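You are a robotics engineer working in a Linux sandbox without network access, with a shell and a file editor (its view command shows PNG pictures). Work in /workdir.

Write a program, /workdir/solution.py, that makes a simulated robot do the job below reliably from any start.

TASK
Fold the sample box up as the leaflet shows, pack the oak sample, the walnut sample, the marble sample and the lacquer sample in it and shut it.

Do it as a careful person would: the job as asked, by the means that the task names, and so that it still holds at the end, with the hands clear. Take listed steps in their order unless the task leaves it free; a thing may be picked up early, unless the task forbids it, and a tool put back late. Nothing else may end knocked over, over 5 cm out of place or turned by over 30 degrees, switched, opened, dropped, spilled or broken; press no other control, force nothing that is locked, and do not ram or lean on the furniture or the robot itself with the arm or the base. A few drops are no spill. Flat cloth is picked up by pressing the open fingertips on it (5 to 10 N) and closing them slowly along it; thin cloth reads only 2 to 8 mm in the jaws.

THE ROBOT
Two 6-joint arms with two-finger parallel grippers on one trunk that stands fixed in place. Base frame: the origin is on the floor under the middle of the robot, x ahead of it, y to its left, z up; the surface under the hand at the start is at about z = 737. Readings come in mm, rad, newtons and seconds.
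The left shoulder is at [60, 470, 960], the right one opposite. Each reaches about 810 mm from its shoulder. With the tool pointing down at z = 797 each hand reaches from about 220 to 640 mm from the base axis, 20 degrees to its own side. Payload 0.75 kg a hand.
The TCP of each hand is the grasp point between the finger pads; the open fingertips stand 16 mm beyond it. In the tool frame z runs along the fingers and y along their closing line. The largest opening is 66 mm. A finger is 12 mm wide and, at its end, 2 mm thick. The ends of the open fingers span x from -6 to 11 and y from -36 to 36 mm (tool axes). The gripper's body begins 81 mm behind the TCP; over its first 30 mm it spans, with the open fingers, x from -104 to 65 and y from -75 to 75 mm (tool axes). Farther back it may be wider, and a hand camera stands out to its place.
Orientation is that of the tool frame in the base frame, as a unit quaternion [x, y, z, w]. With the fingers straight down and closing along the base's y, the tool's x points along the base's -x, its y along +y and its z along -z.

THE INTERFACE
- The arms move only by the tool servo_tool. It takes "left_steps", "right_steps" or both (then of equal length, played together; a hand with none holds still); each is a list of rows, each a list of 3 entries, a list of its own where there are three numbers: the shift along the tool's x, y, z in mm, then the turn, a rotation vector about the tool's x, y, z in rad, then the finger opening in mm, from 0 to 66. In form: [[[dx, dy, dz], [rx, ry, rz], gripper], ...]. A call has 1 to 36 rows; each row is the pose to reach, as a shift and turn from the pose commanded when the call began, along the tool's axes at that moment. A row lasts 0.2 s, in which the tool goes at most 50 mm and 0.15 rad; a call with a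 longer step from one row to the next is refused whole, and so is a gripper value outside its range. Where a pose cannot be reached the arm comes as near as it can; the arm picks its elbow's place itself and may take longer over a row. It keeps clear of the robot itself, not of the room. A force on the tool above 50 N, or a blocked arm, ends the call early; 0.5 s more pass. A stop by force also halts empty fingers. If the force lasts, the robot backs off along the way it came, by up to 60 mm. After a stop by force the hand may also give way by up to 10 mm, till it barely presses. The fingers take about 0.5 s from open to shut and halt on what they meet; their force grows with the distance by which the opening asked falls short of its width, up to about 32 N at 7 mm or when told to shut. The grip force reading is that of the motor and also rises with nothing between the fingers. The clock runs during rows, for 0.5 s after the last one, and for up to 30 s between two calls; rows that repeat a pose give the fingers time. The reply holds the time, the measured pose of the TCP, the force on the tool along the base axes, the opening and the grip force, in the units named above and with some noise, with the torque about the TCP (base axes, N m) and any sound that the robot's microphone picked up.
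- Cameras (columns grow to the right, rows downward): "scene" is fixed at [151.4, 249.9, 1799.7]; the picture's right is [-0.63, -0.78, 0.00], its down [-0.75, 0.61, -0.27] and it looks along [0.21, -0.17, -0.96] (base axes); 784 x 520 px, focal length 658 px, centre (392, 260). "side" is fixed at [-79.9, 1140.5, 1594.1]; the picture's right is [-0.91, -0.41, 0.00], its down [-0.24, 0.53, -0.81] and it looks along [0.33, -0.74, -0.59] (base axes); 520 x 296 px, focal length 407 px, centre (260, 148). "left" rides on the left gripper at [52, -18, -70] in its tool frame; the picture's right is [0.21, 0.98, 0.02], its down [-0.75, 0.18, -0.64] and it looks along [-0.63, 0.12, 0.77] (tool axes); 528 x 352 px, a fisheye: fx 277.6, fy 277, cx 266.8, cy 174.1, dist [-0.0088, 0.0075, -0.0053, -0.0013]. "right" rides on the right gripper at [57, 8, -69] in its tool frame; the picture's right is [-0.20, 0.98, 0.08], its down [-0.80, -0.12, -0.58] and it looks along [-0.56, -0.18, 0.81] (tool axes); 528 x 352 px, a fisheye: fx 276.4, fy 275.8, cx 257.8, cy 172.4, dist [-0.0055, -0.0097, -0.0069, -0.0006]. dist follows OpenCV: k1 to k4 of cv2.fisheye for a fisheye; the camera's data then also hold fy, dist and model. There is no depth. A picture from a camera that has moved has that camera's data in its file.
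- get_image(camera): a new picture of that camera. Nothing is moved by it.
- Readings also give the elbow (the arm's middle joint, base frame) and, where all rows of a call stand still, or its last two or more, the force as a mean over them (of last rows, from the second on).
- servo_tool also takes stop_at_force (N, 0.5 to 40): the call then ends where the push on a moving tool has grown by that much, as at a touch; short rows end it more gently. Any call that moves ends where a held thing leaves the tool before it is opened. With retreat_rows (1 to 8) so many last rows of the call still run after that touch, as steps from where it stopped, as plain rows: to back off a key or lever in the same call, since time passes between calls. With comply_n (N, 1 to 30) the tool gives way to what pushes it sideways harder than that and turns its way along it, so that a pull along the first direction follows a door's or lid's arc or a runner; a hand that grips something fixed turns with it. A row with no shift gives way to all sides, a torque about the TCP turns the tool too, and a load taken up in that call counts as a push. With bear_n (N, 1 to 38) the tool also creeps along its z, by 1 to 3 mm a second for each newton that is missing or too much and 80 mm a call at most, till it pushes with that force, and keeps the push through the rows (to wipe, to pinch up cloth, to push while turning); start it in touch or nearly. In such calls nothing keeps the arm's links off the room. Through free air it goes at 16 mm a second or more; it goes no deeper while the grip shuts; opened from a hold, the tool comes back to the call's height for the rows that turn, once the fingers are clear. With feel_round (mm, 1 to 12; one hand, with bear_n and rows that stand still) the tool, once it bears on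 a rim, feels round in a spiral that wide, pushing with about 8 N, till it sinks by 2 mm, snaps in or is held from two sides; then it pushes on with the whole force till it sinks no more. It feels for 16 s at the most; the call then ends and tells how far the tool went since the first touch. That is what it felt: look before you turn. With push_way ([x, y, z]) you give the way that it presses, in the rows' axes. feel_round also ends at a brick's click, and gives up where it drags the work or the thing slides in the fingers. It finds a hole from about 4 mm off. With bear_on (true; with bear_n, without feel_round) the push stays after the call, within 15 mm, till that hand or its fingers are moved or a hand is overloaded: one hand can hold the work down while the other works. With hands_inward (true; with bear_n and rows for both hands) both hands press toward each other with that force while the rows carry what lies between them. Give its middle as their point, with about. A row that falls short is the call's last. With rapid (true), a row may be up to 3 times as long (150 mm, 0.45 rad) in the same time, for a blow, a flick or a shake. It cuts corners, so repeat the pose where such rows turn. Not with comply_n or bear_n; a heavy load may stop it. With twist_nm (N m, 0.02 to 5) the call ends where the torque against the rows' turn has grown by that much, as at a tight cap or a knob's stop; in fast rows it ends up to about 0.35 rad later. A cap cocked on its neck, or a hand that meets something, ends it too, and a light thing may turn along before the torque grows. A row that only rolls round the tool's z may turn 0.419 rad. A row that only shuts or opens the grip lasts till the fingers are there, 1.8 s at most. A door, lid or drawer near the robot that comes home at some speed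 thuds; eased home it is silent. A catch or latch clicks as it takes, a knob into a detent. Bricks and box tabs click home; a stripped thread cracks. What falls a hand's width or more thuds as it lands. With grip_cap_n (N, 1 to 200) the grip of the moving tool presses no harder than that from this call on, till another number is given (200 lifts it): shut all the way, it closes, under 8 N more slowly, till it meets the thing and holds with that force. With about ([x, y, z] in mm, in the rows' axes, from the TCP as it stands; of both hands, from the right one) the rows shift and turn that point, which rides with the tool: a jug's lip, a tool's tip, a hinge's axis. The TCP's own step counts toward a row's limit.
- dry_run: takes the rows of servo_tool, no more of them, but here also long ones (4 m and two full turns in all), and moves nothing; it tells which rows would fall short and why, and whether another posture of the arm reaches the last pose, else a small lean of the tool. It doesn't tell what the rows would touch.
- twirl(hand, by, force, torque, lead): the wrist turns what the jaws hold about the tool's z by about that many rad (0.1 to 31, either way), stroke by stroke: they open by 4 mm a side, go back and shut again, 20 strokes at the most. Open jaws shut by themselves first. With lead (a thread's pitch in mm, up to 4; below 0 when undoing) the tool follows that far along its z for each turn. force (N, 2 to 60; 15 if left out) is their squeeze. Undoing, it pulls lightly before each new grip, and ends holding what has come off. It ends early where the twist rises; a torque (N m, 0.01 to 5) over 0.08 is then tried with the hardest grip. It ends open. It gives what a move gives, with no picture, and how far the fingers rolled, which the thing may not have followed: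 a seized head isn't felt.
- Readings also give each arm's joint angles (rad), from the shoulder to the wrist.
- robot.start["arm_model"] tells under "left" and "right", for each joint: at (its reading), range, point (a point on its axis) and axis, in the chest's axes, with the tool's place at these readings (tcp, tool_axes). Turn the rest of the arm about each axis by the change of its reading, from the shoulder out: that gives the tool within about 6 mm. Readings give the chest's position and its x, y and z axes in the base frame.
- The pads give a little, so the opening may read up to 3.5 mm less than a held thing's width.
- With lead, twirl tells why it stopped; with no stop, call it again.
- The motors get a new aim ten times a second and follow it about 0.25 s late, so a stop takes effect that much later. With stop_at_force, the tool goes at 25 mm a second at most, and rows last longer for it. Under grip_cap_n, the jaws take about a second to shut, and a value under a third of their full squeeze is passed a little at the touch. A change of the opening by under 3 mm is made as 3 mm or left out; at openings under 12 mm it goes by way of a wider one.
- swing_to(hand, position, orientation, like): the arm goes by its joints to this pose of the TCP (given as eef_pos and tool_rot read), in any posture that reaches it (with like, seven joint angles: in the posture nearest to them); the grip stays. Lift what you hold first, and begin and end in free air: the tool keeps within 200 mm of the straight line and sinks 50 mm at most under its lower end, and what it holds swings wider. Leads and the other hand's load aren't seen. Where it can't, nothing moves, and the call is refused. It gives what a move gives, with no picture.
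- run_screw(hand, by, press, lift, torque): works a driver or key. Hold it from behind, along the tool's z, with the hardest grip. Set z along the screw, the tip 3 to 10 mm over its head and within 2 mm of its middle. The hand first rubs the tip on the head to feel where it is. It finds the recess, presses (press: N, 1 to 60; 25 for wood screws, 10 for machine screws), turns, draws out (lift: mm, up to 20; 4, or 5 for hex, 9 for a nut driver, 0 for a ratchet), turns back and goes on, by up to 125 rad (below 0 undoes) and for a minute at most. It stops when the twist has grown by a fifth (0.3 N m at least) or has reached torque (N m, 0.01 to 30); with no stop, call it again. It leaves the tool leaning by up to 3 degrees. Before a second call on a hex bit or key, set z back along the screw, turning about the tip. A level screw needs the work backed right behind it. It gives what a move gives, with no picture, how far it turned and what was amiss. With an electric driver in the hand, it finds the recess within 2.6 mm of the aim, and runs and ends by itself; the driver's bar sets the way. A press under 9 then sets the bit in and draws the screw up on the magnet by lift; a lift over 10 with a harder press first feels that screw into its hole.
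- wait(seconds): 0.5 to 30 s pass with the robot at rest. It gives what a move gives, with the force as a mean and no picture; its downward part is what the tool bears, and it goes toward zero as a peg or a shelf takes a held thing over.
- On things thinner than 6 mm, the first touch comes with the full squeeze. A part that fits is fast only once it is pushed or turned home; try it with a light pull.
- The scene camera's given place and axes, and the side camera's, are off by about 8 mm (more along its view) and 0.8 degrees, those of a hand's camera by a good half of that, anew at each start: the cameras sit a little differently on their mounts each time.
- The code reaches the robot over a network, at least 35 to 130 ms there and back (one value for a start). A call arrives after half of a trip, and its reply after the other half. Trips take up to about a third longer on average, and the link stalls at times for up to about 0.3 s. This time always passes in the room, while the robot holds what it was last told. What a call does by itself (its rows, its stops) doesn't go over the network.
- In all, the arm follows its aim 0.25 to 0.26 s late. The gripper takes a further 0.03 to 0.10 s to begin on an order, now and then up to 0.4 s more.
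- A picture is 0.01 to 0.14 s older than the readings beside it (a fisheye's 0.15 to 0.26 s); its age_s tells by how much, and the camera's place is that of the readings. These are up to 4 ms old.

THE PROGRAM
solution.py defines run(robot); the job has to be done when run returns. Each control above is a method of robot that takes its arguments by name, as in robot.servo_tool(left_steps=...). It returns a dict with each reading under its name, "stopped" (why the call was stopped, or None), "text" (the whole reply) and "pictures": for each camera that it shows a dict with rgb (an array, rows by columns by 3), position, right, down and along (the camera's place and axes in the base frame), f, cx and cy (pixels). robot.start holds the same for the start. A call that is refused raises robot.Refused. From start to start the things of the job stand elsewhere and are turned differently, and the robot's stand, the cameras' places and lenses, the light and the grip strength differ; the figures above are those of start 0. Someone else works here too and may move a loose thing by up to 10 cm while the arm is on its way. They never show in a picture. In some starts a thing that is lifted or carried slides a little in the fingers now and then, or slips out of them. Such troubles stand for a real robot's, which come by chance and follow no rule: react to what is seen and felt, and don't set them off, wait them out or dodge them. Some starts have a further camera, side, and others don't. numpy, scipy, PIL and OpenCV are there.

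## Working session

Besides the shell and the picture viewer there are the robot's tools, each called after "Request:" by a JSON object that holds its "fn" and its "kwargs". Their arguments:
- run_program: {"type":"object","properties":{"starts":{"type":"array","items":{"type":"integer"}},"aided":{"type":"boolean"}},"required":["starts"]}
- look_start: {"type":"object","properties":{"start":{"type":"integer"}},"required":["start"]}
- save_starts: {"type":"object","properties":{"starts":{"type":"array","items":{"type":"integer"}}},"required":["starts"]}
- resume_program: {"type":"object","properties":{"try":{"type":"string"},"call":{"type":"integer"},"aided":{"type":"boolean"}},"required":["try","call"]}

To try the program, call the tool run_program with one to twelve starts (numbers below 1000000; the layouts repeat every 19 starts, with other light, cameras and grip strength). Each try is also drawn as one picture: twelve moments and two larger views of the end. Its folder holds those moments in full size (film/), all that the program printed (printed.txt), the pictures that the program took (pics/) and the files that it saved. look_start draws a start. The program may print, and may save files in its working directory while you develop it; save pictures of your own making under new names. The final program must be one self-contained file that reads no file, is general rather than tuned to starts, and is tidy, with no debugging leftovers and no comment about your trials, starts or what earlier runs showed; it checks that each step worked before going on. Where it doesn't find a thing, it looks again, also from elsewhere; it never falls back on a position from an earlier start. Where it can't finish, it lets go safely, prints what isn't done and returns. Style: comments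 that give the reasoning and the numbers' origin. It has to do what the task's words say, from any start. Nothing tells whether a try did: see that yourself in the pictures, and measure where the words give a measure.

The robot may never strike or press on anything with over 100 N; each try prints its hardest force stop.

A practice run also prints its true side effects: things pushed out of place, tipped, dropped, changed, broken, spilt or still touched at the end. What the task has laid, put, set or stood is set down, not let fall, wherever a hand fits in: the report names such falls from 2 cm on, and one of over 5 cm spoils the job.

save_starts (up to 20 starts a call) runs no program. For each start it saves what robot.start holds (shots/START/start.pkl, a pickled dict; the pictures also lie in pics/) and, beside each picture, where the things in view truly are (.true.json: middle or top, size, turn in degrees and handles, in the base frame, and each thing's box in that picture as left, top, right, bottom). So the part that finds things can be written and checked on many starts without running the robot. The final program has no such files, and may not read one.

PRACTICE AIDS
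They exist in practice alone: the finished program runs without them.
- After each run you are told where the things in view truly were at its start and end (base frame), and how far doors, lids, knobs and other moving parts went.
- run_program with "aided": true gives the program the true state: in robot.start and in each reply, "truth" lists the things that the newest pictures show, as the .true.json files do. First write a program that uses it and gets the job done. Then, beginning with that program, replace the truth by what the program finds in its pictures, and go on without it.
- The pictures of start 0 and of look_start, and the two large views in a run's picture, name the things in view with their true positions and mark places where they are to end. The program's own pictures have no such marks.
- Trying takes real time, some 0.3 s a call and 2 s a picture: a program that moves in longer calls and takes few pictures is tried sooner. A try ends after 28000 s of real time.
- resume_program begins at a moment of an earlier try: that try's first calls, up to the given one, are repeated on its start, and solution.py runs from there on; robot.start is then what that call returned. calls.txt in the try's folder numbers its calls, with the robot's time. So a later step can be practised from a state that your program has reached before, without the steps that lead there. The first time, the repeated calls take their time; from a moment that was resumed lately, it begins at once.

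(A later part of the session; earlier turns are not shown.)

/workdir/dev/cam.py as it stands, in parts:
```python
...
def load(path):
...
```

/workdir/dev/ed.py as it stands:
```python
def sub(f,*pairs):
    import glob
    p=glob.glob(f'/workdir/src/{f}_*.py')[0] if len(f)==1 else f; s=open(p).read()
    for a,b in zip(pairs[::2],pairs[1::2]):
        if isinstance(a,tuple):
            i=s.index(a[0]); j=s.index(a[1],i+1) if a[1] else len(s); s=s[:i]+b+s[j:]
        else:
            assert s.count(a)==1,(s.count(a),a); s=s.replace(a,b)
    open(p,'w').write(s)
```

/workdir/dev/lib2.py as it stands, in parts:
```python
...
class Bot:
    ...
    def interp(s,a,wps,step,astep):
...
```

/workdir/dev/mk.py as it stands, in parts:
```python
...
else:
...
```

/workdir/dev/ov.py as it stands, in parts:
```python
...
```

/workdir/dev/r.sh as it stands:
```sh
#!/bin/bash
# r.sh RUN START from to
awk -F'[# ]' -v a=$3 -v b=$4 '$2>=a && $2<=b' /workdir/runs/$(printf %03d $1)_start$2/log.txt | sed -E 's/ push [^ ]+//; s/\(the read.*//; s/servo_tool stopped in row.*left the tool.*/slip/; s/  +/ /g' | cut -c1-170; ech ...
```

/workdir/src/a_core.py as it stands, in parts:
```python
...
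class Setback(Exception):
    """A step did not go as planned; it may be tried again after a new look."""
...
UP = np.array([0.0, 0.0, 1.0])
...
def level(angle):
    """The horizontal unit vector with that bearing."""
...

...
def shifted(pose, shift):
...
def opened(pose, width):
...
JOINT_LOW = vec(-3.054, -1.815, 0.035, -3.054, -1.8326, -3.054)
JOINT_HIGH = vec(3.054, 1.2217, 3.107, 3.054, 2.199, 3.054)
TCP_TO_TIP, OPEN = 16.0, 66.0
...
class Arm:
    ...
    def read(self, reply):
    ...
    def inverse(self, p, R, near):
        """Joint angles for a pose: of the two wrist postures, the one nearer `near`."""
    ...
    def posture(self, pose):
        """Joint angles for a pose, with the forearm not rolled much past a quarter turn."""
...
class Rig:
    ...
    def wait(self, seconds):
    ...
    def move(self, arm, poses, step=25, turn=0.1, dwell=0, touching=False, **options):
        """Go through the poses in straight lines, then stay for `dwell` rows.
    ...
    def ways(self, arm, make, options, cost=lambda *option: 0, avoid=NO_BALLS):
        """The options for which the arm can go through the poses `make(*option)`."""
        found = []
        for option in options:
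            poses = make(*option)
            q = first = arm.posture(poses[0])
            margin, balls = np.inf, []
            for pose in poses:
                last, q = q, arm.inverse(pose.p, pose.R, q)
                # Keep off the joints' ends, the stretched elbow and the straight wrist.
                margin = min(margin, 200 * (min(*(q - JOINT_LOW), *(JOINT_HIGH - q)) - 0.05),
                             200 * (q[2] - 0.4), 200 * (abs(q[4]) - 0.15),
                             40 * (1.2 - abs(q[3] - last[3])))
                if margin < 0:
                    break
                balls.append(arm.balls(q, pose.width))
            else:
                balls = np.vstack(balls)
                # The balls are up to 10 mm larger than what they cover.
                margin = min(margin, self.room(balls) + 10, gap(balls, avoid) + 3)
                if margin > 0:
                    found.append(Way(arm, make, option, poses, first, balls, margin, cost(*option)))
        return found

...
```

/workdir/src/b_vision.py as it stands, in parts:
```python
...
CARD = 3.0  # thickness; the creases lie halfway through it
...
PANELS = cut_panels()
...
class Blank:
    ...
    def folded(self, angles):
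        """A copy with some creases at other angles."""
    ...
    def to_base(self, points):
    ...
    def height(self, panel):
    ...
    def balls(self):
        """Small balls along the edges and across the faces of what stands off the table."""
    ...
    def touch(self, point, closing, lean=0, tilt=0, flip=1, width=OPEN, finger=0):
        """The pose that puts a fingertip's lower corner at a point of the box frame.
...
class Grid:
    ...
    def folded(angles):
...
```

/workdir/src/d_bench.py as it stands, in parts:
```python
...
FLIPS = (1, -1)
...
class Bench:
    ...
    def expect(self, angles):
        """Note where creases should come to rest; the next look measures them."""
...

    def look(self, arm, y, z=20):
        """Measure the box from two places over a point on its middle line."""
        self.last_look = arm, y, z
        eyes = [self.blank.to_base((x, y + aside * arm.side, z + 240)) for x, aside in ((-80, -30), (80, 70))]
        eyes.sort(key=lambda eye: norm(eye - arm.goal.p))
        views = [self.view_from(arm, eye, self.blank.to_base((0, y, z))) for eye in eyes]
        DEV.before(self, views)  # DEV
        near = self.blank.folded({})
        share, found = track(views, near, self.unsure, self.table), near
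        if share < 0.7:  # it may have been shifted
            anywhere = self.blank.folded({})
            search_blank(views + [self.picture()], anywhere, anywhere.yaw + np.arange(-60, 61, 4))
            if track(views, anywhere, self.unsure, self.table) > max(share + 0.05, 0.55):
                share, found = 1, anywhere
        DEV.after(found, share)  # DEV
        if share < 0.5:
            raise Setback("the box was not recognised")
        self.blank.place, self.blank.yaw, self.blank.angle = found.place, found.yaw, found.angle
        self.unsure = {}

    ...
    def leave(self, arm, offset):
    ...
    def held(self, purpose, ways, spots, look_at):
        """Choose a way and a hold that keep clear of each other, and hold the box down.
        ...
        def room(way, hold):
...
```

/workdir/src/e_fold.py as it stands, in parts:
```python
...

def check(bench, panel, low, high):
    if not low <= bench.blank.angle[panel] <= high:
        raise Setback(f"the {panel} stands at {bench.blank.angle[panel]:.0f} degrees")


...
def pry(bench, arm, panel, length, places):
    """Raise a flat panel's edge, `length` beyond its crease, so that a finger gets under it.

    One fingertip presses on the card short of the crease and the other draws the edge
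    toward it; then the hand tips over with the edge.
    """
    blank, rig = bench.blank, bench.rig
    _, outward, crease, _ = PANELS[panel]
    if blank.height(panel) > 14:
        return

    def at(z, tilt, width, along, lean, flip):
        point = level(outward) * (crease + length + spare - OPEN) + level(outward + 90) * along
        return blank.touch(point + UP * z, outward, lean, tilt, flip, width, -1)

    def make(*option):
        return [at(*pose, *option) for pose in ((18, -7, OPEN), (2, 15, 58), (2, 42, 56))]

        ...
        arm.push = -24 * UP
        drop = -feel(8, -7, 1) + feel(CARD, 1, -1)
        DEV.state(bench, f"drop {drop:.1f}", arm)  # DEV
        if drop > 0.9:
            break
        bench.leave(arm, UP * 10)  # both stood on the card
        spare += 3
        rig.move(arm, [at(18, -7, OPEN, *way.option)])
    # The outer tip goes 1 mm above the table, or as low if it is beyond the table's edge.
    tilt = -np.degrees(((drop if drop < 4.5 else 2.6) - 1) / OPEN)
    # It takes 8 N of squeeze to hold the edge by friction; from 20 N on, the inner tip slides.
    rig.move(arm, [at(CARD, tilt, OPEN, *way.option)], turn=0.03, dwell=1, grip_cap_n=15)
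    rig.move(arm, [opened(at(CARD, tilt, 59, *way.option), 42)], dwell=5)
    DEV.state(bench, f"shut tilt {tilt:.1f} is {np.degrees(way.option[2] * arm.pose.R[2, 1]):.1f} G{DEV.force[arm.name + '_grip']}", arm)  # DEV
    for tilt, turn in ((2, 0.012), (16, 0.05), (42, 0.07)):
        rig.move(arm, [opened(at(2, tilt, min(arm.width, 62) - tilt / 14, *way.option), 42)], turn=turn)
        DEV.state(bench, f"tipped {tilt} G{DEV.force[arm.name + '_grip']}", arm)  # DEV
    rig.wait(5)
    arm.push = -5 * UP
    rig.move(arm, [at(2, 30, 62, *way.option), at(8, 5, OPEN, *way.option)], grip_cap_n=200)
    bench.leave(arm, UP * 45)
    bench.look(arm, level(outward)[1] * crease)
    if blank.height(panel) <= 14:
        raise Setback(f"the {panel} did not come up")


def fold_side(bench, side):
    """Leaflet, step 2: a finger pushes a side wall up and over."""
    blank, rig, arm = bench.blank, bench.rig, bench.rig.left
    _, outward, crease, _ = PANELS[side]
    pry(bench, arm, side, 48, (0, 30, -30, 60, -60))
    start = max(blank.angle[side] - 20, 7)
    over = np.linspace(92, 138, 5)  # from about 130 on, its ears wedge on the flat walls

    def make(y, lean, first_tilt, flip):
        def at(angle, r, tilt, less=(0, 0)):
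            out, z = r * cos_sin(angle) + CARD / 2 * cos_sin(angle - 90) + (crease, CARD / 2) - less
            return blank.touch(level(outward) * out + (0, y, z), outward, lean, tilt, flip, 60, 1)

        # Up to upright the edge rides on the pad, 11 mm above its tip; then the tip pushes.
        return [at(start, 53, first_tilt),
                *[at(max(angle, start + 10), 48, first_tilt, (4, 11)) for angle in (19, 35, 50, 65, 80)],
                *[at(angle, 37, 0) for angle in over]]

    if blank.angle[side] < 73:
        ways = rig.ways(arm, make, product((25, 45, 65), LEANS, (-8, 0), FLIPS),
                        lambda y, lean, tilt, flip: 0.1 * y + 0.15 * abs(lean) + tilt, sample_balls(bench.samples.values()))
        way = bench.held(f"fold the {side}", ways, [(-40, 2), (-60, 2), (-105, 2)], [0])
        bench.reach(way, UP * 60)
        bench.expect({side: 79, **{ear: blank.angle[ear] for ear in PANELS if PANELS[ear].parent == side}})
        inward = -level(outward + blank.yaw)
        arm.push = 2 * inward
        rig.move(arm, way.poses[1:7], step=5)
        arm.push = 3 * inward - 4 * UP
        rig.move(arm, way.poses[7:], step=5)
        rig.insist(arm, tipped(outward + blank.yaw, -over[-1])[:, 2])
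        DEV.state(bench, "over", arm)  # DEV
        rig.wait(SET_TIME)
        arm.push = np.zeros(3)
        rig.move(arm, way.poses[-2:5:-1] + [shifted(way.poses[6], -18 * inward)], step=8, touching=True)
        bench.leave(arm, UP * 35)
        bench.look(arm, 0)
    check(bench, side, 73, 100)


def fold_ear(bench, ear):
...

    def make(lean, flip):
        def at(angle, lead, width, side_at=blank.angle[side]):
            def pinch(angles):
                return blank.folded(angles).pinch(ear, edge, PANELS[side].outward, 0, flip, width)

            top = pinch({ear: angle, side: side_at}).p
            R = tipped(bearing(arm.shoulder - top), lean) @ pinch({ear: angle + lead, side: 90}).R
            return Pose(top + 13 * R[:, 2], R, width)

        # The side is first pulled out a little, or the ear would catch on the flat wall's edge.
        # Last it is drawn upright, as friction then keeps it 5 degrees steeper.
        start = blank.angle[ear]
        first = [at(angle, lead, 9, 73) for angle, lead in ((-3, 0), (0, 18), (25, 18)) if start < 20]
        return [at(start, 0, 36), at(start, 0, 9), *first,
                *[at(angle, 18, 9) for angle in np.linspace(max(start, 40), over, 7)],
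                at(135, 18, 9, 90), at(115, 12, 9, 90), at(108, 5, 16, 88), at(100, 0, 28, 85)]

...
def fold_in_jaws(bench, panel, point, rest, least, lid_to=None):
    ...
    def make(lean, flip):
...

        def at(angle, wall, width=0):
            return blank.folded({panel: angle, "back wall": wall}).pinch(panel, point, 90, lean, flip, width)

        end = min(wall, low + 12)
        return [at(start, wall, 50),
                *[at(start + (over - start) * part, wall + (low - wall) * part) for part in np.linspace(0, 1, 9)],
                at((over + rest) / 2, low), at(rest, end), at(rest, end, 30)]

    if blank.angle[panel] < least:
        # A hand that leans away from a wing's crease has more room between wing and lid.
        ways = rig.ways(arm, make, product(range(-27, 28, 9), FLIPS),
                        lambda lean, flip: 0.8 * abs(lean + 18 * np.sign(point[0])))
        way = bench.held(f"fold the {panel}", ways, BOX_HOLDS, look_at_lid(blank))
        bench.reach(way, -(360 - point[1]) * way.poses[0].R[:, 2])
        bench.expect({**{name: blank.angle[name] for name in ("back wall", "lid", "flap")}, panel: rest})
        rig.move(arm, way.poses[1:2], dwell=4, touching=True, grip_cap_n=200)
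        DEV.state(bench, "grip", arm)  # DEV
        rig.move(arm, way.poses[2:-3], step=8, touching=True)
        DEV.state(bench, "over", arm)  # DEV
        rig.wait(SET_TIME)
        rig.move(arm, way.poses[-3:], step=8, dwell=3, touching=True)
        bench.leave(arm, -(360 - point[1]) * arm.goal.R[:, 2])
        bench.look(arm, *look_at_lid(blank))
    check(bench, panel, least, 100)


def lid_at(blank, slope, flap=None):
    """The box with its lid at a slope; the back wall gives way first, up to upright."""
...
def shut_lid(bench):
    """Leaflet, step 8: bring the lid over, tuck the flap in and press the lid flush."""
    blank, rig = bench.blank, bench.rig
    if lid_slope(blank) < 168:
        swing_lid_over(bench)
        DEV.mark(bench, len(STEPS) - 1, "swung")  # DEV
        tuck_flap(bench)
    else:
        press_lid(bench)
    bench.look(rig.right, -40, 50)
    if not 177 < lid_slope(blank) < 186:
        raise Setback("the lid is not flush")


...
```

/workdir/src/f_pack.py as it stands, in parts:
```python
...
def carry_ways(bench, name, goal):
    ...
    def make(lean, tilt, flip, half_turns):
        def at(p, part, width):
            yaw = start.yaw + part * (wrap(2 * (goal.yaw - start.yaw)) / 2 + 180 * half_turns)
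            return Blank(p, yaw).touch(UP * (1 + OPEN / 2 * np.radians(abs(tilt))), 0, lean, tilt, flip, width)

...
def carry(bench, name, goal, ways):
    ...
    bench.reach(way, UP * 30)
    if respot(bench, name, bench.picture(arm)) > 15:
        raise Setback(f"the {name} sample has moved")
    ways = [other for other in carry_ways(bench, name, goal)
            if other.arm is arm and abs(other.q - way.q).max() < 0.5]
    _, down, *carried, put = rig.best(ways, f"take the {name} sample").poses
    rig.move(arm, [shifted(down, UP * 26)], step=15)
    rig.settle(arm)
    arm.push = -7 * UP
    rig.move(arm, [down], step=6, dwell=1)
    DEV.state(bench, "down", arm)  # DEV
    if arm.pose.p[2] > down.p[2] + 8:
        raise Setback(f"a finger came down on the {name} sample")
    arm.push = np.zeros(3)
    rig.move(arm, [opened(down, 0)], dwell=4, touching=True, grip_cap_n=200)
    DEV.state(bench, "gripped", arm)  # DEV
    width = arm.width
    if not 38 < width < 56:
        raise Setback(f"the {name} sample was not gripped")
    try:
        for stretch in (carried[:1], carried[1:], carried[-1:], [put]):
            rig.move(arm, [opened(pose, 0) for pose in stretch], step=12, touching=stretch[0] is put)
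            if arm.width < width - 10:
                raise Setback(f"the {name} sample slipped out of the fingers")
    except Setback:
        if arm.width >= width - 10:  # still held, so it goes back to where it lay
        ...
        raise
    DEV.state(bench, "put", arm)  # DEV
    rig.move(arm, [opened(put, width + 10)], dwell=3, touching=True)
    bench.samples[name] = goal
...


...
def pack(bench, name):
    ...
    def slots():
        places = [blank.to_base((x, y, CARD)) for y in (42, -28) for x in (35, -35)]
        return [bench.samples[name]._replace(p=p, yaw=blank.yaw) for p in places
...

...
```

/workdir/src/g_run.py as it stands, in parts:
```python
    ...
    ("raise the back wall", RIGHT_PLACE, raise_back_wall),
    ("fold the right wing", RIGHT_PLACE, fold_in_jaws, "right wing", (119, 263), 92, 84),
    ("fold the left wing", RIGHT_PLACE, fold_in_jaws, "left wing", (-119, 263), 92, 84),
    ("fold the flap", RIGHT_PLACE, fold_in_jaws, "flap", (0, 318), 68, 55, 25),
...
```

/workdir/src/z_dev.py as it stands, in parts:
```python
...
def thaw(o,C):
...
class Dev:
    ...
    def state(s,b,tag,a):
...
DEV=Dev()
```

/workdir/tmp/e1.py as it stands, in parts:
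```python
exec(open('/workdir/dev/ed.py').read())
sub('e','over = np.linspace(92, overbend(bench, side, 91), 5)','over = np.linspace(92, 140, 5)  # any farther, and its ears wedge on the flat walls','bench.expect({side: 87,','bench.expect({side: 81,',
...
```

```bash
cd /workdir && python3 - <<'EOF'
exec(open('/workdir/dev/ed.py').read())
sub('e',
'''def check(bench, panel, low, high):
    if not low <= bench.blank.angle[panel] <= high:
''','''def check(bench, panel, low, high):
    if not low <= bench.blank.angle[panel] <= high:
        bench.unsure[panel] = high + 25
''',
"for pose in ((18, -7, OPEN), (2, 15, 58), (2, 42, 56))]","for pose in ((18, -7, OPEN), *[(2, tilt, 54) for tilt in (2, 15, 28, 42)])]",
("    # The outer tip goes 1 mm above the table","    bench.look(arm, level(outward)[1] * crease)"),
'''
    def squeeze(tilt, force, turn, dwell=0):
        pose = at(CARD, tilt, min(arm.width, 59) - max(tilt, 0) / 14, *way.option)
        rig.move(arm, [opened(pose, 42)], turn=turn, dwell=dwell, grip_cap_n=force)
        DEV.state(bench, f"tipped {tilt:.1f} is {np.degrees(np.arcsin(way.option[2] * arm.pose.R[2, 1])):.1f} G{DEV.force[arm.name + '_grip']}", arm)  # DEV

    # The jaws shut lightly with the outer tip just off the table, which may end short of
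    # it. Then that tip goes right down, to have all of the edge's height to hold on to.
    tilt = -np.degrees(((drop if drop < 4.5 else CARD) - 1) / OPEN)
    rig.move(arm, [at(CARD, tilt, OPEN, *way.option)], turn=0.03)
    squeeze(tilt, 8, 0.03, dwell=5)
    squeeze(tilt - 2.2, 8, 0.02, dwell=1)
    # It takes some 8 N to hold the edge by friction; from 20 N on, the inner tip slides.
    arm.push = -26 * UP - 3 * level(outward + blank.yaw)
    squeeze(tilt - 1.5, 17, 0.02, dwell=3)
    squeeze(16, 17, 0.06)
    squeeze(42, 17, 0.09)
    rig.wait(5)
    rig.move(arm, [opened(arm.goal, arm.width + 4)], dwell=1, grip_cap_n=200)
    bench.leave(arm, UP * 55)
''',
"    if blank.angle[side] < 73:","    if not 67 < blank.angle[side] < 100:",
"check(bench, side, 73, 100)","check(bench, side, 67, 100)",
"start = max(blank.angle[side] - 20, 7)","start = np.clip(blank.angle[side] - 20, 7, 60)",
"        bench.expect({side: 79, **{ear: blank.angle[ear] for ear in PANELS if PANELS[ear].parent == side}})","        bench.expect({side: 79})",
'''        rig.move(arm, way.poses[-2:5:-1] + [shifted(way.poses[6], -18 * inward)], step=8, touching=True)
        bench.leave(arm, UP * 35)''','''        # On the way back the inner finger frees the wall, should its ears have wedged.
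        astride = shifted(way.poses[7], -21 * inward - 9 * UP)
        rig.move(arm, way.poses[-2:6:-1] + [astride, opened(shifted(astride, -17 * inward), 36)],
                 step=8, dwell=1, touching=True)
        bench.leave(arm, UP * 45)''',
"    if blank.height(panel) > 14:","    if blank.height(panel) > 12:","blank.height(panel) <= 14","blank.height(panel) <= 12",
"product(range(-27, 28, 9), FLIPS)","product(range(-45, 46, 9), FLIPS)","abs(lean + 18 * np.sign(point[0]))","abs(lean + 36 * np.sign(point[0]))",
"    check(bench, panel, least, 100)\n\n\ndef lid_at","    check(bench, panel, least, 110)\n\n\ndef lid_at",
)
sub('g','"right wing", (119, 263), 92, 84','"right wing", (120, 266), 96, 86','"left wing", (-119, 263), 92, 84','"left wing", (-120, 266), 96, 86')
sub('f',('''    arm.push = -7 * UP
    rig.move(arm, [down]''','''    DEV.state(bench, "gripped"'''),'''    rig.move(arm, [down], step=6, dwell=1, touching=True)
    DEV.state(bench, "down", arm)  # DEV
    if arm.pose.p[2] > down.p[2] + 8:
        raise Setback(f"a finger came down on the {name} sample")
    rig.move(arm, [opened(down, 0)], dwell=4, touching=True, grip_cap_n=200)
    put = shifted(put, put.R[:, 0] * ((arm.pose.p - down.p) @ down.R[:, 0]))
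''',"touch(UP * (1 + OPEN / 2","touch(UP * (2 + OPEN / 2","for y in (42, -28) for x in (35, -35)","for y in (37, -36) for x in (33, -33)","opened(put, width + 10)","opened(put, width + 9)")
EOF
python3 dev/mk.py runs/084_start2/state_11.pkz "DEV.patience=1"
```

```text
resume at call 532
2354 lines
```

Request:
{"fn": "resume_program", "kwargs": {"try": "084_start2", "call": 532, "aided": true}}

```text
start 2: the program ran to its end; ended at 1622 s after 155 calls; force stops 0; side effects: none; picture: runs/085_start2/film.png
truly, at the start (base frame, mm): sample box middle [481.0, 190.0, 733.0], turned 13.0 degrees; oak sample middle [457.0, -168.0, 740.0], turned -19.0 degrees; sample box inside top [480.0, 191.0, 734.0], turned 13.0 degrees; walnut sample middle [305.0, -159.0, 740.0], turned 94.0 degrees; marble sample middle [531.0, -239.0, 740.0], turned -91.0 degrees; lacquer sample middle [364.0, -62.0, 740.0], turned -152.0 degrees; sample box left side middle [368.0, 165.0, 733.0], turned to 0.0 degrees (shut 90.0, open 0.0); sample box left front ear middle [392.0, 55.0, 733.0], turned to -0.0 degrees (shut 90.0, open 0.0); sample box left back ear middle [344.0, 272.0, 733.0], turned to 0.0 degrees (shut 90.0, open 0.0); sample box front wall middle [505.0, 82.0, 733.0], turned to -0.0 degrees (shut 90.0, open 0.0); sample box wall top middle [511.0, 55.0, 733.0], turned to -0.0 degrees (shut 90.0, open 0.0); sample box inner wall middle [517.0, 29.0, 733.0], turned to 0.0 degrees (shut 90.0, open 0.0); sample box back wall middle [457.0, 298.0, 733.0], turned to -0.0 degrees (shut 90.0, open 0.0); sample box left lid wing middle [330.0, 381.0, 733.0], turned to 0.0 degrees (shut 90.0, open 0.0); sample box right side middle [594.0, 215.0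, 733.0], turned to 0.0 degrees (shut 90.0, open 0.0); sample box right front ear middle [618.0, 105.0, 733.0], turned to -0.0 degrees (shut 90.0, open 0.0)
truly, at the end (base frame, mm): sample box middle [398.0, -38.0, 733.0], turned -2.0 degrees; oak sample middle [435.0, -1.0, 743.0], turned -2.0 degrees; sample box inside top [398.0, -36.0, 734.0], turned -2.0 degrees; walnut sample middle [368.0, -2.0, 743.0], turned 179.0 degrees; marble sample middle [435.0, -72.0, 743.0], turned -180.0 degrees; lacquer sample middle [366.0, -71.0, 743.0], turned -2.0 degrees; sample box wall top middle [396.0, -122.0, 781.0], turned to 85.2 degrees (shut 90.0, open 0.0); sample box left front ear middle [333.0, -119.0, 757.0], turned to 89.6 degrees (shut 90.0, open 0.0); sample box front wall middle [396.0, -125.0, 757.0], turned to 89.4 degrees (shut 90.0, open 0.0); sample box inner wall middle [396.0, -118.0, 758.0], turned to 93.9 degrees (shut 90.0, open 0.0); sample box lid flap middle [396.0, -113.0, 762.0], turned to 87.0 degrees (shut 90.0, open 0.0); sample box right front ear middle [458.0, -123.0, 757.0], turned to 89.6 degrees (shut 90.0, open 0.0); sample box left back ear middle [336.0, 47.0, 757.0], turned to 89.4 degrees (shut 90.0, open 0.0); sample box left side middle [307.0, -35.0, 757.0], turned to 89.2 degrees (shut 90.0, open 0.0); sample box left lid wing middle [311.0, -31.0, 763.0], turned to 89.7 degrees (shut 90.0, open 0.0); sample box back wall middle [401.0, 50.0, 757.0], turned to 87.3 degrees (shut 90.0, open 0.0)
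truly, parts that move: sample box left side turns from 90 (shut) to 0 (open) degrees: 0 at the start, 0 to 129.8 on the way, 89.2 at the end; sample box left front ear turns from 90 (shut) to 0 (open) degrees: -0 at the start, -0 to 146.4 on the way, 89.6 at the end; sample box left back ear turns from 90 (shut) to 0 (open) degrees: 0 at the start, 0 to 154.9 on the way, 89.4 at the end; sample box front wall turns from 90 (shut) to 0 (open) degrees: -0 at the start, -0.1 to 90.6 on the way, 89.4 at the end; sample box wall top turns from 90 (shut) to 0 (open) degrees: -0 at the start, -0 to 89.9 on the way, 85.2 at the end; sample box inner wall turns from 90 (shut) to 0 (open) degrees: 0 at the start, -0.1 to 129.7 on the way, 93.9 at the end; sample box back wall turns from 90 (shut) to 0 (open) degrees: -0 at the start, -3 to 90.6 on the way, 87.3 at the end; sample box left lid wing turns from 90 (shut) to 0 (open) degrees: 0 at the start, 0 to 151.4 on the way, 89.7 at the end
Could not shut the box: the lid is not flush.
```

```bash
cd /workdir && dev/r.sh 85 2 532 999 | grep -vE "sample (oak|wal|mar|lac)|curl|=====|grip " | sed -E 's/WT=[0-9]+\(est [0-9]+\)|IW=[0-9]+\(est [0-9]+\)//g'
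```

```text
#532 held fold the right wing (-18, -1) 18 ((0, 2), 0, 0, 1, 66.0) 30 18 False
#542 look 0.93 [399. -30.] -1 err -2,1,2,1 FW=89   BW=38 RS=89 LS=89 RFE=90 LFE=90 RBE=93 LBE=92
#547 over lag 3,3,-1 w2.8 err -1,0,2,1 FL=-20 RW=150
#554 look 0.93 [398. -29.] -1 err -2,1,2,1  
#554 held fold the left wing (18, -1) 29 ((0, 2), 0, 0, 1, 66.0) 29 29 True
#562 over lag -1,2,0 w3.1 err -2,0,2,1 L=-4 LW=151
#569 look 0.93 [398. -28.] -1 err -2,1,2,1  
#569 held fold the flap (0, 1) 35 ((0, 2), 0, 0, 1, 66.0) 29 32 True
#573 over lag 0,1,1 w2.0 err -3,1,2,1 L=-0 FL=112
#580 look 0.94 [399. -29.] -1 err -2,0,2,1   BW=35
#584 plan carry the oak sample right (12, 0, 1, 0) 9 9
#593 down lag -1,1,-1 w65.9 err 0,2,2,1 FL=66 RW=90 LW=90
#594 gripped lag -1,0,-1 w47.0 err 0,2,2,1 
#599 put lag -1,-1,0 w47.0 err 0,2,2,1 
#603 plan carry the walnut sample right (0, 0, 1, 0) 7 7
#609 down lag -2,-1,-1 w65.9 err 0,2,2,1 
#610 gripped lag -2,-1,-1 w47.0 err 0,2,2,1 
#614 put lag -1,-3,-1 w47.0 err 0,2,2,1 
#618 plan carry the marble sample right (0, 0, 1, 0) 9 9
#626 down lag -2,-1,-1 w65.9 err 0,2,2,1 
#627 gripped lag -3,-1,-2 w47.5 err 0,2,2,1 
#631 put lag 0,0,1 w47.5 err 0,2,2,1 
#635 plan carry the lacquer sample right (0, 0, 1, 0) 7 7
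#640 down lag -2,0,-1 w65.5 err 0,2,2,1 
#641 gripped lag -1,0,-1 w47.3 err 0,2,2,1 
#646 put lag -2,-1,0 w47.3 err 0,2,2,1 
#648 held swing the lid over (48, -1) 30 ((-83, 51), 0, 50, 1, 66.0) 21 20 False
#657 look 0.94 [397. -31.] -2 err -2,0,2,0  
#661 over lag 0,0,2 w65.9 err -2,0,2,0 BW=91 L=58
#667 look 0.89 [395. -35.] -2 err -2,0,2,0 
#667 plan tuck the flap in right (20, -1) 22 20
#667 plan back the box left (45, -1) 20 20
#670 low lag -2,0,-2 w65.9 err -2,1,2,0 L=68
#675 stop lag 0,2,-2 w65.4 err -2,1,2,-1 
#676 bent lag -1,0,0 w24.4 err -4,0,2,0 BW=85 L=74 FL=110 RBE=89 LBE=89
#677 in lag -1,0,-2 w28.6 err -4,-1,2,0 L=86 FL=104
#678 flush lag 0,-1,-1 w28.4 err -3,2,2,0 BW=87 L=92 FL=87
#686 look 0.91 [395. -38.] -2 err -3,-1,2,0   LBE=89(est 94)
#686 SETBACK the lid is not flush
```

```bash
cd /workdir && python3 dev/ov.py 085.2.686; cat > tmp/t.py <<'EOF'
exec(open('/workdir/dev/load.py').read())
b=thaw(pickle.loads(zlib.decompress(open('runs/084_start2/state_11.pkz','rb').read()))[0],{}); blank=b.blank; arm=b.rig.left
for panel,point in (('right wing',(120,266)),('left wing',(-120,266))):
  for wall in (38,25,50):
    for lean in (18,27,36,45):
      for flip in (-1,1):
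        l=-lean*np.sign(point[0]); P=[blank.folded({panel:a,'back wall':38+(wall-38)*a/160}).pinch(panel,point,90,l,flip,0) for a in np.linspace(0,160,9)]
        q=arm.posture(P[0]); M=[]
        for p in P:
            last,q=q,arm.inverse(p.p,p.R,q); j=np.minimum(q-JOINT_LOW,JOINT_HIGH-q)
            m={f'j{j.argmin()}':200*(j.min()-.05),'elb':200*(q[2]-.4),'wr':200*(abs(q[4])-.15),'d3':40*(1.2-abs(q[3]-last[3])),'room':b.rig.room(arm.balls(q,0))+10}
            M.append(min((v,k) for k,v in m.items()))
        i=int(np.argmin([m[0] for m in M]))
        if flip==-1 or M[i][0]>0: print(panel[0],wall,lean,flip,i,M[i][1],round(M[i][0]),end=' | ')
    print()
EOF
python3 tmp/t.py
```

```text
085.2.686 0.9107913669064748 [395.15 -38.47 733.03] -1.7826674352635083 {'FW': 89, 'WT': 79, 'IW': 100, 'BW': 86, 'L': 91, 'FL': 73, 'RS': 89, 'LS': 91, 'RFE': 88, 'LFE': 88, 'RBE': 93, 'LBE': 94, 'RW': 92, 'LW': 93}
r 38 18 -1 0 j5 19 | r 38 27 -1 0 j5 -3 | r 38 36 -1 7 j5 -458 | r 38 45 -1 8 j5 -429 | 
r 25 18 -1 0 j5 19 | r 25 27 -1 0 j5 -3 | r 25 36 -1 8 j5 -903 | r 25 45 -1 6 j5 -357 | 
r 50 18 -1 0 j5 19 | r 50 18 1 8 d3 40 | r 50 27 -1 0 j5 -3 | r 50 27 1 0 j1 20 | r 50 36 -1 8 j5 -356 | r 50 45 -1 6 j5 -247 | 
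l 38 18 -1 2 d3 27 | l 38 27 -1 2 wr -5 | l 38 36 -1 4 j5 -246 | l 38 45 -1 4 j5 -197 | 
l 25 18 -1 3 d3 33 | l 25 27 -1 3 d3 9 | l 25 36 -1 2 wr -13 | l 25 45 -1 5 j5 -245 | 
l 50 18 -1 2 d3 18 | l 50 27 -1 2 wr -5 | l 50 36 -1 3 j5 -214 | l 50 45 -1 4 j5 -175 | 
```

View /workdir/tmp/s.png

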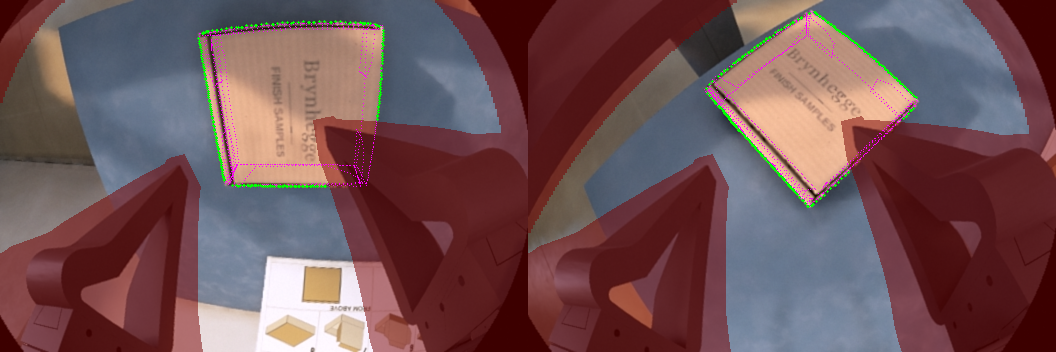

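```bash
cd /workdir && cat > tmp/t.py <<'EOF'
exec(open('/workdir/dev/load.py').read())
b=thaw(pickle.loads(zlib.decompress(open('runs/084_start2/state_11.pkz','rb').read()))[0],{}); arm=b.rig.left
for dx,dy,yaw in ((0,0,0),(-15,15,5),(15,-15,-5),(10,60,20)):
 blank=b.blank.folded({}); blank.place[:2]=392+dx,-35+dy; blank.yaw=yaw
 for panel,point in (('right wing',(120,266)),('left wing',(-120,266))):
    print(dx,dy,yaw,panel[0],end=': ')
    for l0,l1,flip in product((-18,0,9,18),(18,27,36,45),(-1,1)):
        s=-np.sign(point[0]); make=lambda:[blank.folded({panel:a}).pinch(panel,point,90,s*np.interp(a,[80,160],[l0,l1]),flip,0) for a in np.linspace(0,160,9)]
        w=b.rig.ways(arm,make,[()])
        if w: print(f'{l0}>{l1}{"+-"[flip<0]}:{w[0].margin:.0f}',end=' ')
    print()
EOF
python3 tmp/t.py
```

```text
0 0 0 r: -18>18-:35 -18>27-:22 -18>45-:27 -18>45+:27 0>18-:35 0>27-:20 0>45-:18 0>45+:18 9>18-:34 9>27-:18 9>45-:12 9>45+:12 18>18-:23 18>27-:17 18>45-:9 18>45+:9 
0 0 0 l: -18>18+:36 -18>27+:34 -18>36+:30 -18>45+:27 0>18+:41 0>27+:38 0>36+:35 0>45+:32 9>18-:39 9>27-:38 9>36-:35 9>45-:32 18>18-:24 18>27-:24 18>36-:24 18>45-:24 
-15 15 5 r: -18>18-:32 -18>27-:12 -18>45-:12 -18>45+:12 0>18-:31 0>27-:11 0>36-:2 0>36+:2 9>18-:31 9>27-:9 9>36-:7 9>36+:7 18>18-:30 18>27-:7 18>36-:4 18>36+:4 
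-15 15 5 l: -18>18+:34 -18>27+:32 -18>36+:27 -18>45+:23 0>18+:33 0>27+:33 0>36+:32 0>45+:28 9>18-:22 9>27-:22 9>36-:22 9>45-:22 18>18-:5 18>27-:5 18>36-:5 18>45-:5 
15 -15 -5 r: -18>18-:38 -18>27-:29 -18>36-:7 -18>45-:10 -18>45+:10 0>18-:37 0>27-:27 0>36-:4 0>45-:10 0>45+:10 9>18-:16 9>27-:16 9>36-:1 9>45-:10 9>45+:10 18>45+:10 
15 -15 -5 l: -18>18+:38 -18>27+:36 -18>36+:33 -18>45+:30 0>18+:42 0>27+:40 0>36+:37 0>45+:34 9>18+:41 9>27+:40 9>36+:37 9>45+:35 18>18-:30 18>27-:30 18>36-:30 18>45-:20 
10 60 20 r: -18>18+:21 -18>36-:1 -18>36+:1 0>18-:22 9>18-:22 18>18-:21 18>45+:0 
10 60 20 l: 0>18-:18 0>27-:18 0>36-:18 0>45-:13 9>18-:6 9>27-:6 9>36-:6 9>45-:6 
```

```bash
cd /workdir && python3 - <<'EOF'
exec(open('/workdir/dev/ed.py').read())
sub('e','''    def make(lean, flip):
        start, wall = blank.angle[panel], blank.angle["back wall"]''','''    def make(first_lean, last_lean, flip):
        start, wall = blank.angle[panel], blank.angle["back wall"]''',
'''        def at(angle, wall, width=0):
''','''        def at(angle, wall, width=0):
            lean = np.interp(angle, [80, 160], [first_lean, last_lean])
''',
('''        ways = rig.ways(arm, make, product(range(-45, 46, 9), FLIPS)''','''        way = bench.held(f"fold the {panel}", ways, BOX'''),
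'''        ways = rig.ways(arm, make, product(range(-18, 19, 9), range(-45, 46, 9), FLIPS),
                        lambda first, last, flip: 0.2 * abs(first) + 1.2 * abs(last + 36 * np.sign(point[0])))
''',
"    bench.look(rig.right, -40, 50)\n    if not 177 <","    bench.look(rig.right, -40, 50, spread=125, height=160)  # from low down, a raised lid sticks out\n    if not 176 <")
sub('d',"def look(self, arm, y, z=20):","def look(self, arm, y, z=20, spread=80, height=240):","self.last_look = arm, y, z\n","self.last_look = arm, y, z, spread, height\n",
"        eyes = [self.blank.to_base((x, y + aside * arm.side, z + 240)) for x, aside in ((-80, -30), (80, 70))]",
"        eyes = [self.blank.to_base((x, y + aside * arm.side, z + height))\n                for x, aside in ((-spread, -30), (spread, 70))]")
EOF
python3 dev/mk.py runs/084_start2/state_11.pkz "DEV.patience=1"
```

```text
resume at call 532
2356 lines
```

Request:
{"fn": "resume_program", "kwargs": {"try": "084_start2", "call": 532, "aided": true}}

```text
start 2: the program ran to its end; ended at 1249 s after 18 calls; force stops 0; side effects: none; picture: runs/086_start2/film.png
truly, at the start (base frame, mm): sample box middle [481.0, 190.0, 733.0], turned 13.0 degrees; oak sample middle [457.0, -168.0, 740.0], turned -19.0 degrees; sample box inside top [480.0, 191.0, 734.0], turned 13.0 degrees; walnut sample middle [305.0, -159.0, 740.0], turned 94.0 degrees; marble sample middle [531.0, -239.0, 740.0], turned -91.0 degrees; lacquer sample middle [364.0, -62.0, 740.0], turned -152.0 degrees; sample box left side middle [368.0, 165.0, 733.0], turned to 0.0 degrees (shut 90.0, open 0.0); sample box left front ear middle [392.0, 55.0, 733.0], turned to -0.0 degrees (shut 90.0, open 0.0);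 sample box left back ear middle [344.0, 272.0, 733.0], turned to 0.0 degrees (shut 90.0, open 0.0); sample box front wall middle [505.0, 82.0, 733.0], turned to -0.0 degrees (shut 90.0, open 0.0); sample box wall top middle [511.0, 55.0, 733.0], turned to -0.0 degrees (shut 90.0, open 0.0); sample box inner wall middle [517.0, 29.0, 733.0], turned to 0.0 degrees (shut 90.0, open 0.0); sample box back wall middle [457.0, 298.0, 733.0], turned to -0.0 degrees (shut 90.0, open 0.0); sample box left lid wing middle [330.0, 381.0, 733.0], turned to 0.0 degrees (shut 90.0, open 0.0); sample box right side middle [594.0, 215.0, 733.0], turned to 0.0 degrees (shut 90.0, open 0.0); sample box right front ear middle [618.0, 105.0, 733.0], turned to -0.0 degrees (shut 90.0, open 0.0)
truly, at the end (base frame, mm): sample box middle [399.0, -32.0, 733.0], turned -2.0 degrees; oak sample middle [499.0, -320.0, 740.0], turned -68.0 degrees; sample box inside top [399.0, -30.0, 734.0], turned -2.0 degrees; walnut sample middle [274.0, -279.0, 740.0], turned 133.0 degrees; marble sample middle [531.0, -239.0, 740.0], turned -91.0 degrees; lacquer sample middle [587.0, -322.0, 740.0], turned -74.0 degrees; sample box lid flap middle [409.0, 236.0, 875.0], turned to 3.8 degrees (shut 90.0, open 0.0); sample box left lid wing middle [301.0, 164.0, 814.0], turned to 0.0 degrees (shut 90.0, open 0.0); sample box lid middle [406.0, 157.0, 812.0], turned to -0.3 degrees (shut 90.0, open 0.0); sample box wall top middle [396.0, -115.0, 781.0], turned to 85.3 degrees (shut 90.0, open 0.0); sample box right lid wing middle [512.0, 156.0, 814.0], turned to -0.4 degrees (shut 90.0, open 0.0); sample box front wall middle [396.0, -119.0, 757.0], turned to 89.4 degrees (shut 90.0, open 0.0); sample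 box inner wall middle [396.0, -112.0, 758.0], turned to 93.8 degrees (shut 90.0, open 0.0); sample box right front ear middle [459.0, -118.0, 757.0], turned to 89.6 degrees (shut 90.0, open 0.0); sample box left back ear middle [337.0, 53.0, 757.0], turned to 92.2 degrees (shut 90.0, open 0.0); sample box back wall middle [403.0, 74.0, 748.0], turned to 37.9 degrees (shut 90.0, open 0.0)
truly, parts that move: sample box left side turns from 90 (shut) to 0 (open) degrees: 0 at the start, 0 to 89.1 on the way, 89.1 at the end; sample box left front ear turns from 90 (shut) to 0 (open) degrees: -0 at the start, -0 to 89.6 on the way, 89.6 at the end; sample box left back ear turns from 90 (shut) to 0 (open) degrees: 0 at the start, 0 to 92.2 on the way, 92.2 at the end; sample box front wall turns from 90 (shut) to 0 (open) degrees: -0 at the start, -0 to 89.4 on the way, 89.4 at the end; sample box wall top turns from 90 (shut) to 0 (open) degrees: -0 at the start, -0 to 85.4 on the way, 85.3 at the end; sample box inner wall turns from 90 (shut) to 0 (open) degrees: 0 at the start, 0 to 93.8 on the way, 93.8 at the end; sample box back wall turns from 90 (shut) to 0 (open) degrees: -0 at the start, -0 to 38.2 on the way, 37.9 at the end; sample box left lid wing turns from 90 (shut) to 0 (open) degrees: 0 at the start, 0 to 0 on the way, 0 at the end
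Could not fold the right wing: the left arm does not reach [462. 186. 858.].
```

```bash
cd /workdir && dev/r.sh 86 2 532 999 | grep -vE "sample (oak|wal|mar|lac)|curl|=====|grip|carry|down|put" | sed -E 's/WT=[0-9]+\(est [0-9]+\)|IW=[0-9]+\(est [0-9]+\)//g'; grep -m1 "down" runs/086_start2/log.txt; python3 dev/ov.py 086.2.999
```

```text
#532 held fold the right wing (0, -45, 1) 22 ((0, 2), 0, 0, 1, 66.0) 30 22 False
#542 look 0.93 [398. -31.] -2 err -2,0,2,0 FW=89   BW=38 FL=4 RS=89 LS=89 RFE=90 LFE=90 RBE=93 LBE=92
#545 SETBACK the left arm does not reach [462. 186. 858.]

086.2.999 0.9320388349514563 [398.08 -30.57 732.89] -1.5372677053925656 {'FW': 90, 'WT': 79, 'IW': 100, 'BW': 39, 'L': -1, 'FL': 3, 'RS': 91, 'LS': 89, 'RFE': 89, 'LFE': 89, 'RBE': 93, 'LBE': 94}
```

```bash
cd /workdir && python3 - <<'EOF'
exec(open('/workdir/dev/ed.py').read())
sub('a',"200 * (abs(q[4]) - 0.15),","200 * (q[4] * np.sign(first[4]) - 0.15),")
EOF
python3 tmp/t.py | cut -c1-200; python3 dev/mk.py runs/084_start2/state_11.pkz "DEV.patience=1"
```

```text
0 0 0 r: -18>18-:35 -18>27-:22 0>18-:35 0>27-:20 9>18-:34 9>27-:18 18>18-:23 18>27-:17 
0 0 0 l: -18>18+:36 -18>27+:34 -18>36+:30 -18>45+:27 0>18+:41 0>27+:38 0>36+:35 0>45+:32 9>18-:39 9>27-:38 9>36-:35 9>45-:32 18>18-:24 18>27-:24 18>36-:24 18>45-:24 
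-15 15 5 r: -18>18-:32 -18>27-:12 0>18-:31 0>27-:11 9>18-:31 9>27-:9 18>18-:30 18>27-:7 
-15 15 5 l: -18>18+:34 -18>27+:32 -18>36+:27 -18>45+:23 0>18+:33 0>27+:33 0>36+:32 0>45+:28 9>18-:22 9>27-:22 9>36-:22 9>45-:22 18>18-:5 18>27-:5 18>36-:5 18>45-:5 
15 -15 -5 r: -18>18-:38 -18>27-:29 -18>36-:7 0>18-:37 0>27-:27 0>36-:4 9>18-:16 9>27-:16 9>36-:1 
15 -15 -5 l: -18>18+:38 -18>27+:36 -18>36+:33 -18>45+:30 0>18+:42 0>27+:40 0>36+:37 0>45+:34 9>18+:41 9>27+:40 9>36+:37 9>45+:35 18>18-:30 18>27-:30 18>36-:30 18>45-:20 
10 60 20 r: -18>18+:21 0>18-:22 9>18-:22 18>18-:21 18>45+:0 
10 60 20 l: 0>18-:18 0>27-:18 0>36-:18 0>45-:13 9>18-:6 9>27-:6 9>36-:6 9>45-:6 
resume at call 532
2356 lines
```

Request:
{"fn": "resume_program", "kwargs": {"try": "084_start2", "call": 532, "aided": true}}

```text
start 2: the program ran to its end; ended at 1628 s after 159 calls; force stops 0; side effects: none; picture: runs/087_start2/film.png
truly, at the start (base frame, mm): sample box middle [481.0, 190.0, 733.0], turned 13.0 degrees; oak sample middle [457.0, -168.0, 740.0], turned -19.0 degrees; sample box inside top [480.0, 191.0, 734.0], turned 13.0 degrees; walnut sample middle [305.0, -159.0, 740.0], turned 94.0 degrees; marble sample middle [531.0, -239.0, 740.0], turned -91.0 degrees; lacquer sample middle [364.0, -62.0, 740.0], turned -152.0 degrees; sample box left side middle [368.0, 165.0, 733.0], turned to 0.0 degrees (shut 90.0, open 0.0); sample box left front ear middle [392.0, 55.0, 733.0], turned to -0.0 degrees (shut 90.0, open 0.0); sample box left back ear middle [344.0, 272.0, 733.0], turned to 0.0 degrees (shut 90.0, open 0.0); sample box front wall middle [505.0, 82.0, 733.0], turned to -0.0 degrees (shut 90.0, open 0.0); sample box wall top middle [511.0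, 55.0, 733.0], turned to -0.0 degrees (shut 90.0, open 0.0); sample box inner wall middle [517.0, 29.0, 733.0], turned to 0.0 degrees (shut 90.0, open 0.0); sample box back wall middle [457.0, 298.0, 733.0], turned to -0.0 degrees (shut 90.0, open 0.0); sample box left lid wing middle [330.0, 381.0, 733.0], turned to 0.0 degrees (shut 90.0, open 0.0); sample box right side middle [594.0, 215.0, 733.0], turned to 0.0 degrees (shut 90.0, open 0.0); sample box right front ear middle [618.0, 105.0, 733.0], turned to -0.0 degrees (shut 90.0, open 0.0)
truly, at the end (base frame, mm): sample box middle [399.0, -35.0, 733.0], turned -2.0 degrees; oak sample middle [436.0, 1.0, 743.0], turned -1.0 degrees; sample box inside top [399.0, -33.0, 734.0], turned -2.0 degrees; walnut sample middle [367.0, 3.0, 743.0], turned 179.0 degrees; marble sample middle [434.0, -71.0, 743.0], turned 180.0 degrees; lacquer sample middle [368.0, -69.0, 743.0], turned -4.0 degrees; sample box wall top middle [396.0, -118.0, 781.0], turned to 85.3 degrees (shut 90.0, open 0.0); sample box front wall middle [396.0, -122.0, 757.0], turned to 89.4 degrees (shut 90.0, open 0.0); sample box inner wall middle [396.0, -115.0, 758.0], turned to 93.8 degrees (shut 90.0, open 0.0); sample box lid flap middle [397.0, -110.0, 762.0], turned to 87.0 degrees (shut 90.0, open 0.0); sample box left back ear middle [337.0, 51.0, 757.0], turned to 89.4 degrees (shut 90.0, open 0.0); sample box back wall middle [402.0, 53.0, 757.0], turned to 87.4 degrees (shut 90.0, open 0.0); sample box left side middle [307.0, -32.0, 757.0], turned to 89.2 degrees (shut 90.0, open 0.0); sample box left lid wing middle [313.0, -28.0, 763.0], turned to 92.7 degrees (shut 90.0, open 0.0); sample box lid middle [399.0, -28.0, 781.0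], turned to 92.6 degrees (shut 90.0, open 0.0); sample box right back ear middle [467.0, 46.0, 757.0], turned to 89.4 degrees (shut 90.0, open 0.0)
truly, parts that move: sample box left side turns from 90 (shut) to 0 (open) degrees: 0 at the start, 0 to 89.2 on the way, 89.2 at the end; sample box left front ear turns from 90 (shut) to 0 (open) degrees: -0 at the start, -0 to 90.3 on the way, 90.3 at the end; sample box left back ear turns from 90 (shut) to 0 (open) degrees: 0 at the start, 0 to 92.2 on the way, 89.4 at the end; sample box front wall turns from 90 (shut) to 0 (open) degrees: -0 at the start, -0 to 90.6 on the way, 89.4 at the end; sample box wall top turns from 90 (shut) to 0 (open) degrees: -0 at the start, -0 to 85.4 on the way, 85.3 at the end; sample box inner wall turns from 90 (shut) to 0 (open) degrees: 0 at the start, 0 to 93.8 on the way, 93.8 at the end; sample box back wall turns from 90 (shut) to 0 (open) degrees: -0 at the start, -0 to 90.6 on the way, 87.4 at the end; sample box left lid wing turns from 90 (shut) to 0 (open) degrees: 0 at the start, 0 to 156.3 on the way, 92.7 at the end
```

```bash
cd /workdir && sed -i 's/s\/  +\/ \/g/s\/(WT|IW)=[0-9]+\\(est (79|100)\\)\/\/g; s\/  +\/ \/g/' dev/r.sh; dev/r.sh 87 2 532 999 | grep -vE "sample (oak|wal|mar|lac)|curl|=====|grip|carry|down|put"; grep -m1 "down" runs/087_start2/log.txt; python3 dev/ov.py 087.2.999
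```

```text
#532 held fold the right wing (18, -27, -1) 23 ((0, 2), 0, 0, 1, 66.0) 30 23 False
#543 look 0.91 [398. -30.] -1 err -2,1,2,1 FW=89 BW=38 FL=4 RS=89 LS=89 RFE=90 LFE=90 RBE=93 LBE=92
#551 over lag 5,4,2 w2.8 err -2,0,2,0 FL=-18 RW=152
#558 look 0.92 [397. -29.] -2 err -3,1,2,0 FL=-6(est -2)
#558 held fold the left wing (0, 36, 1) 31 ((0, 2), 0, 0, 1, 66.0) 29 31 True
#564 over lag 2,1,1 w2.2 err -3,0,2,1 FL=-33 LW=156
#571 look 0.93 [398. -28.] -2 err -2,1,2,0 FL=-12(est -8)
#571 held fold the flap (0, 0, 1) 34 ((0, 2), 0, 0, 1, 66.0) 29 32 True
#576 over lag 1,1,1 w2.0 err -2,1,2,0 FL=111
#583 look 0.93 [398. -28.] -1 err -2,1,2,1 BW=34 FL=66
#653 held swing the lid over (48, -1) 27 ((-83, 51), 0, 50, 1, 66.0) 21 20 False
#661 look 0.94 [396. -30.] -2 err -3,0,2,0 
#665 over lag 1,1,-1 w65.9 err -3,0,2,0 BW=91 L=59
#671 look 0.92 [396. -33.] -2 err -3,-1,2,0 
#671 plan tuck the flap in right (20, -1) 22 21
#671 plan back the box left (45, -1) 20 20
#674 low lag 0,1,1 w65.9 err -3,0,2,0 L=66
#679 stop lag 0,2,-2 w65.1 err -3,1,2,0 
#680 bent lag -1,0,0 w24.6 err -3,0,2,0 BW=85 L=74 FL=111 RBE=89 LBE=89
#681 in lag 0,0,-2 w27.9 err -4,0,2,0 L=86 FL=105
#682 flush lag 0,-1,-1 w30.7 err -3,2,2,0 BW=87 L=92 FL=87
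#690 look 0.92 [397. -35.] -2 err -2,-1,2,0 LBE=89(est 94)

#596   down lag -1,0,0 push 0,0,0 w65.9 err -1,2,2,1 RW=92 LW=94
087.2.999 0.9334600760456274 [397.07 -35.41 732.86] -1.810855891282609 {'FW': 90, 'WT': 79, 'IW': 100, 'BW': 86, 'L': 92, 'FL': 65, 'RS': 90, 'LS': 90, 'RFE': 88, 'LFE': 88, 'RBE': 93, 'LBE': 94, 'RW': 93, 'LW': 93}
```

```bash
cd /workdir && python3 dev/mk.py "DEV.patience=3"
```

```text
2354 lines
```

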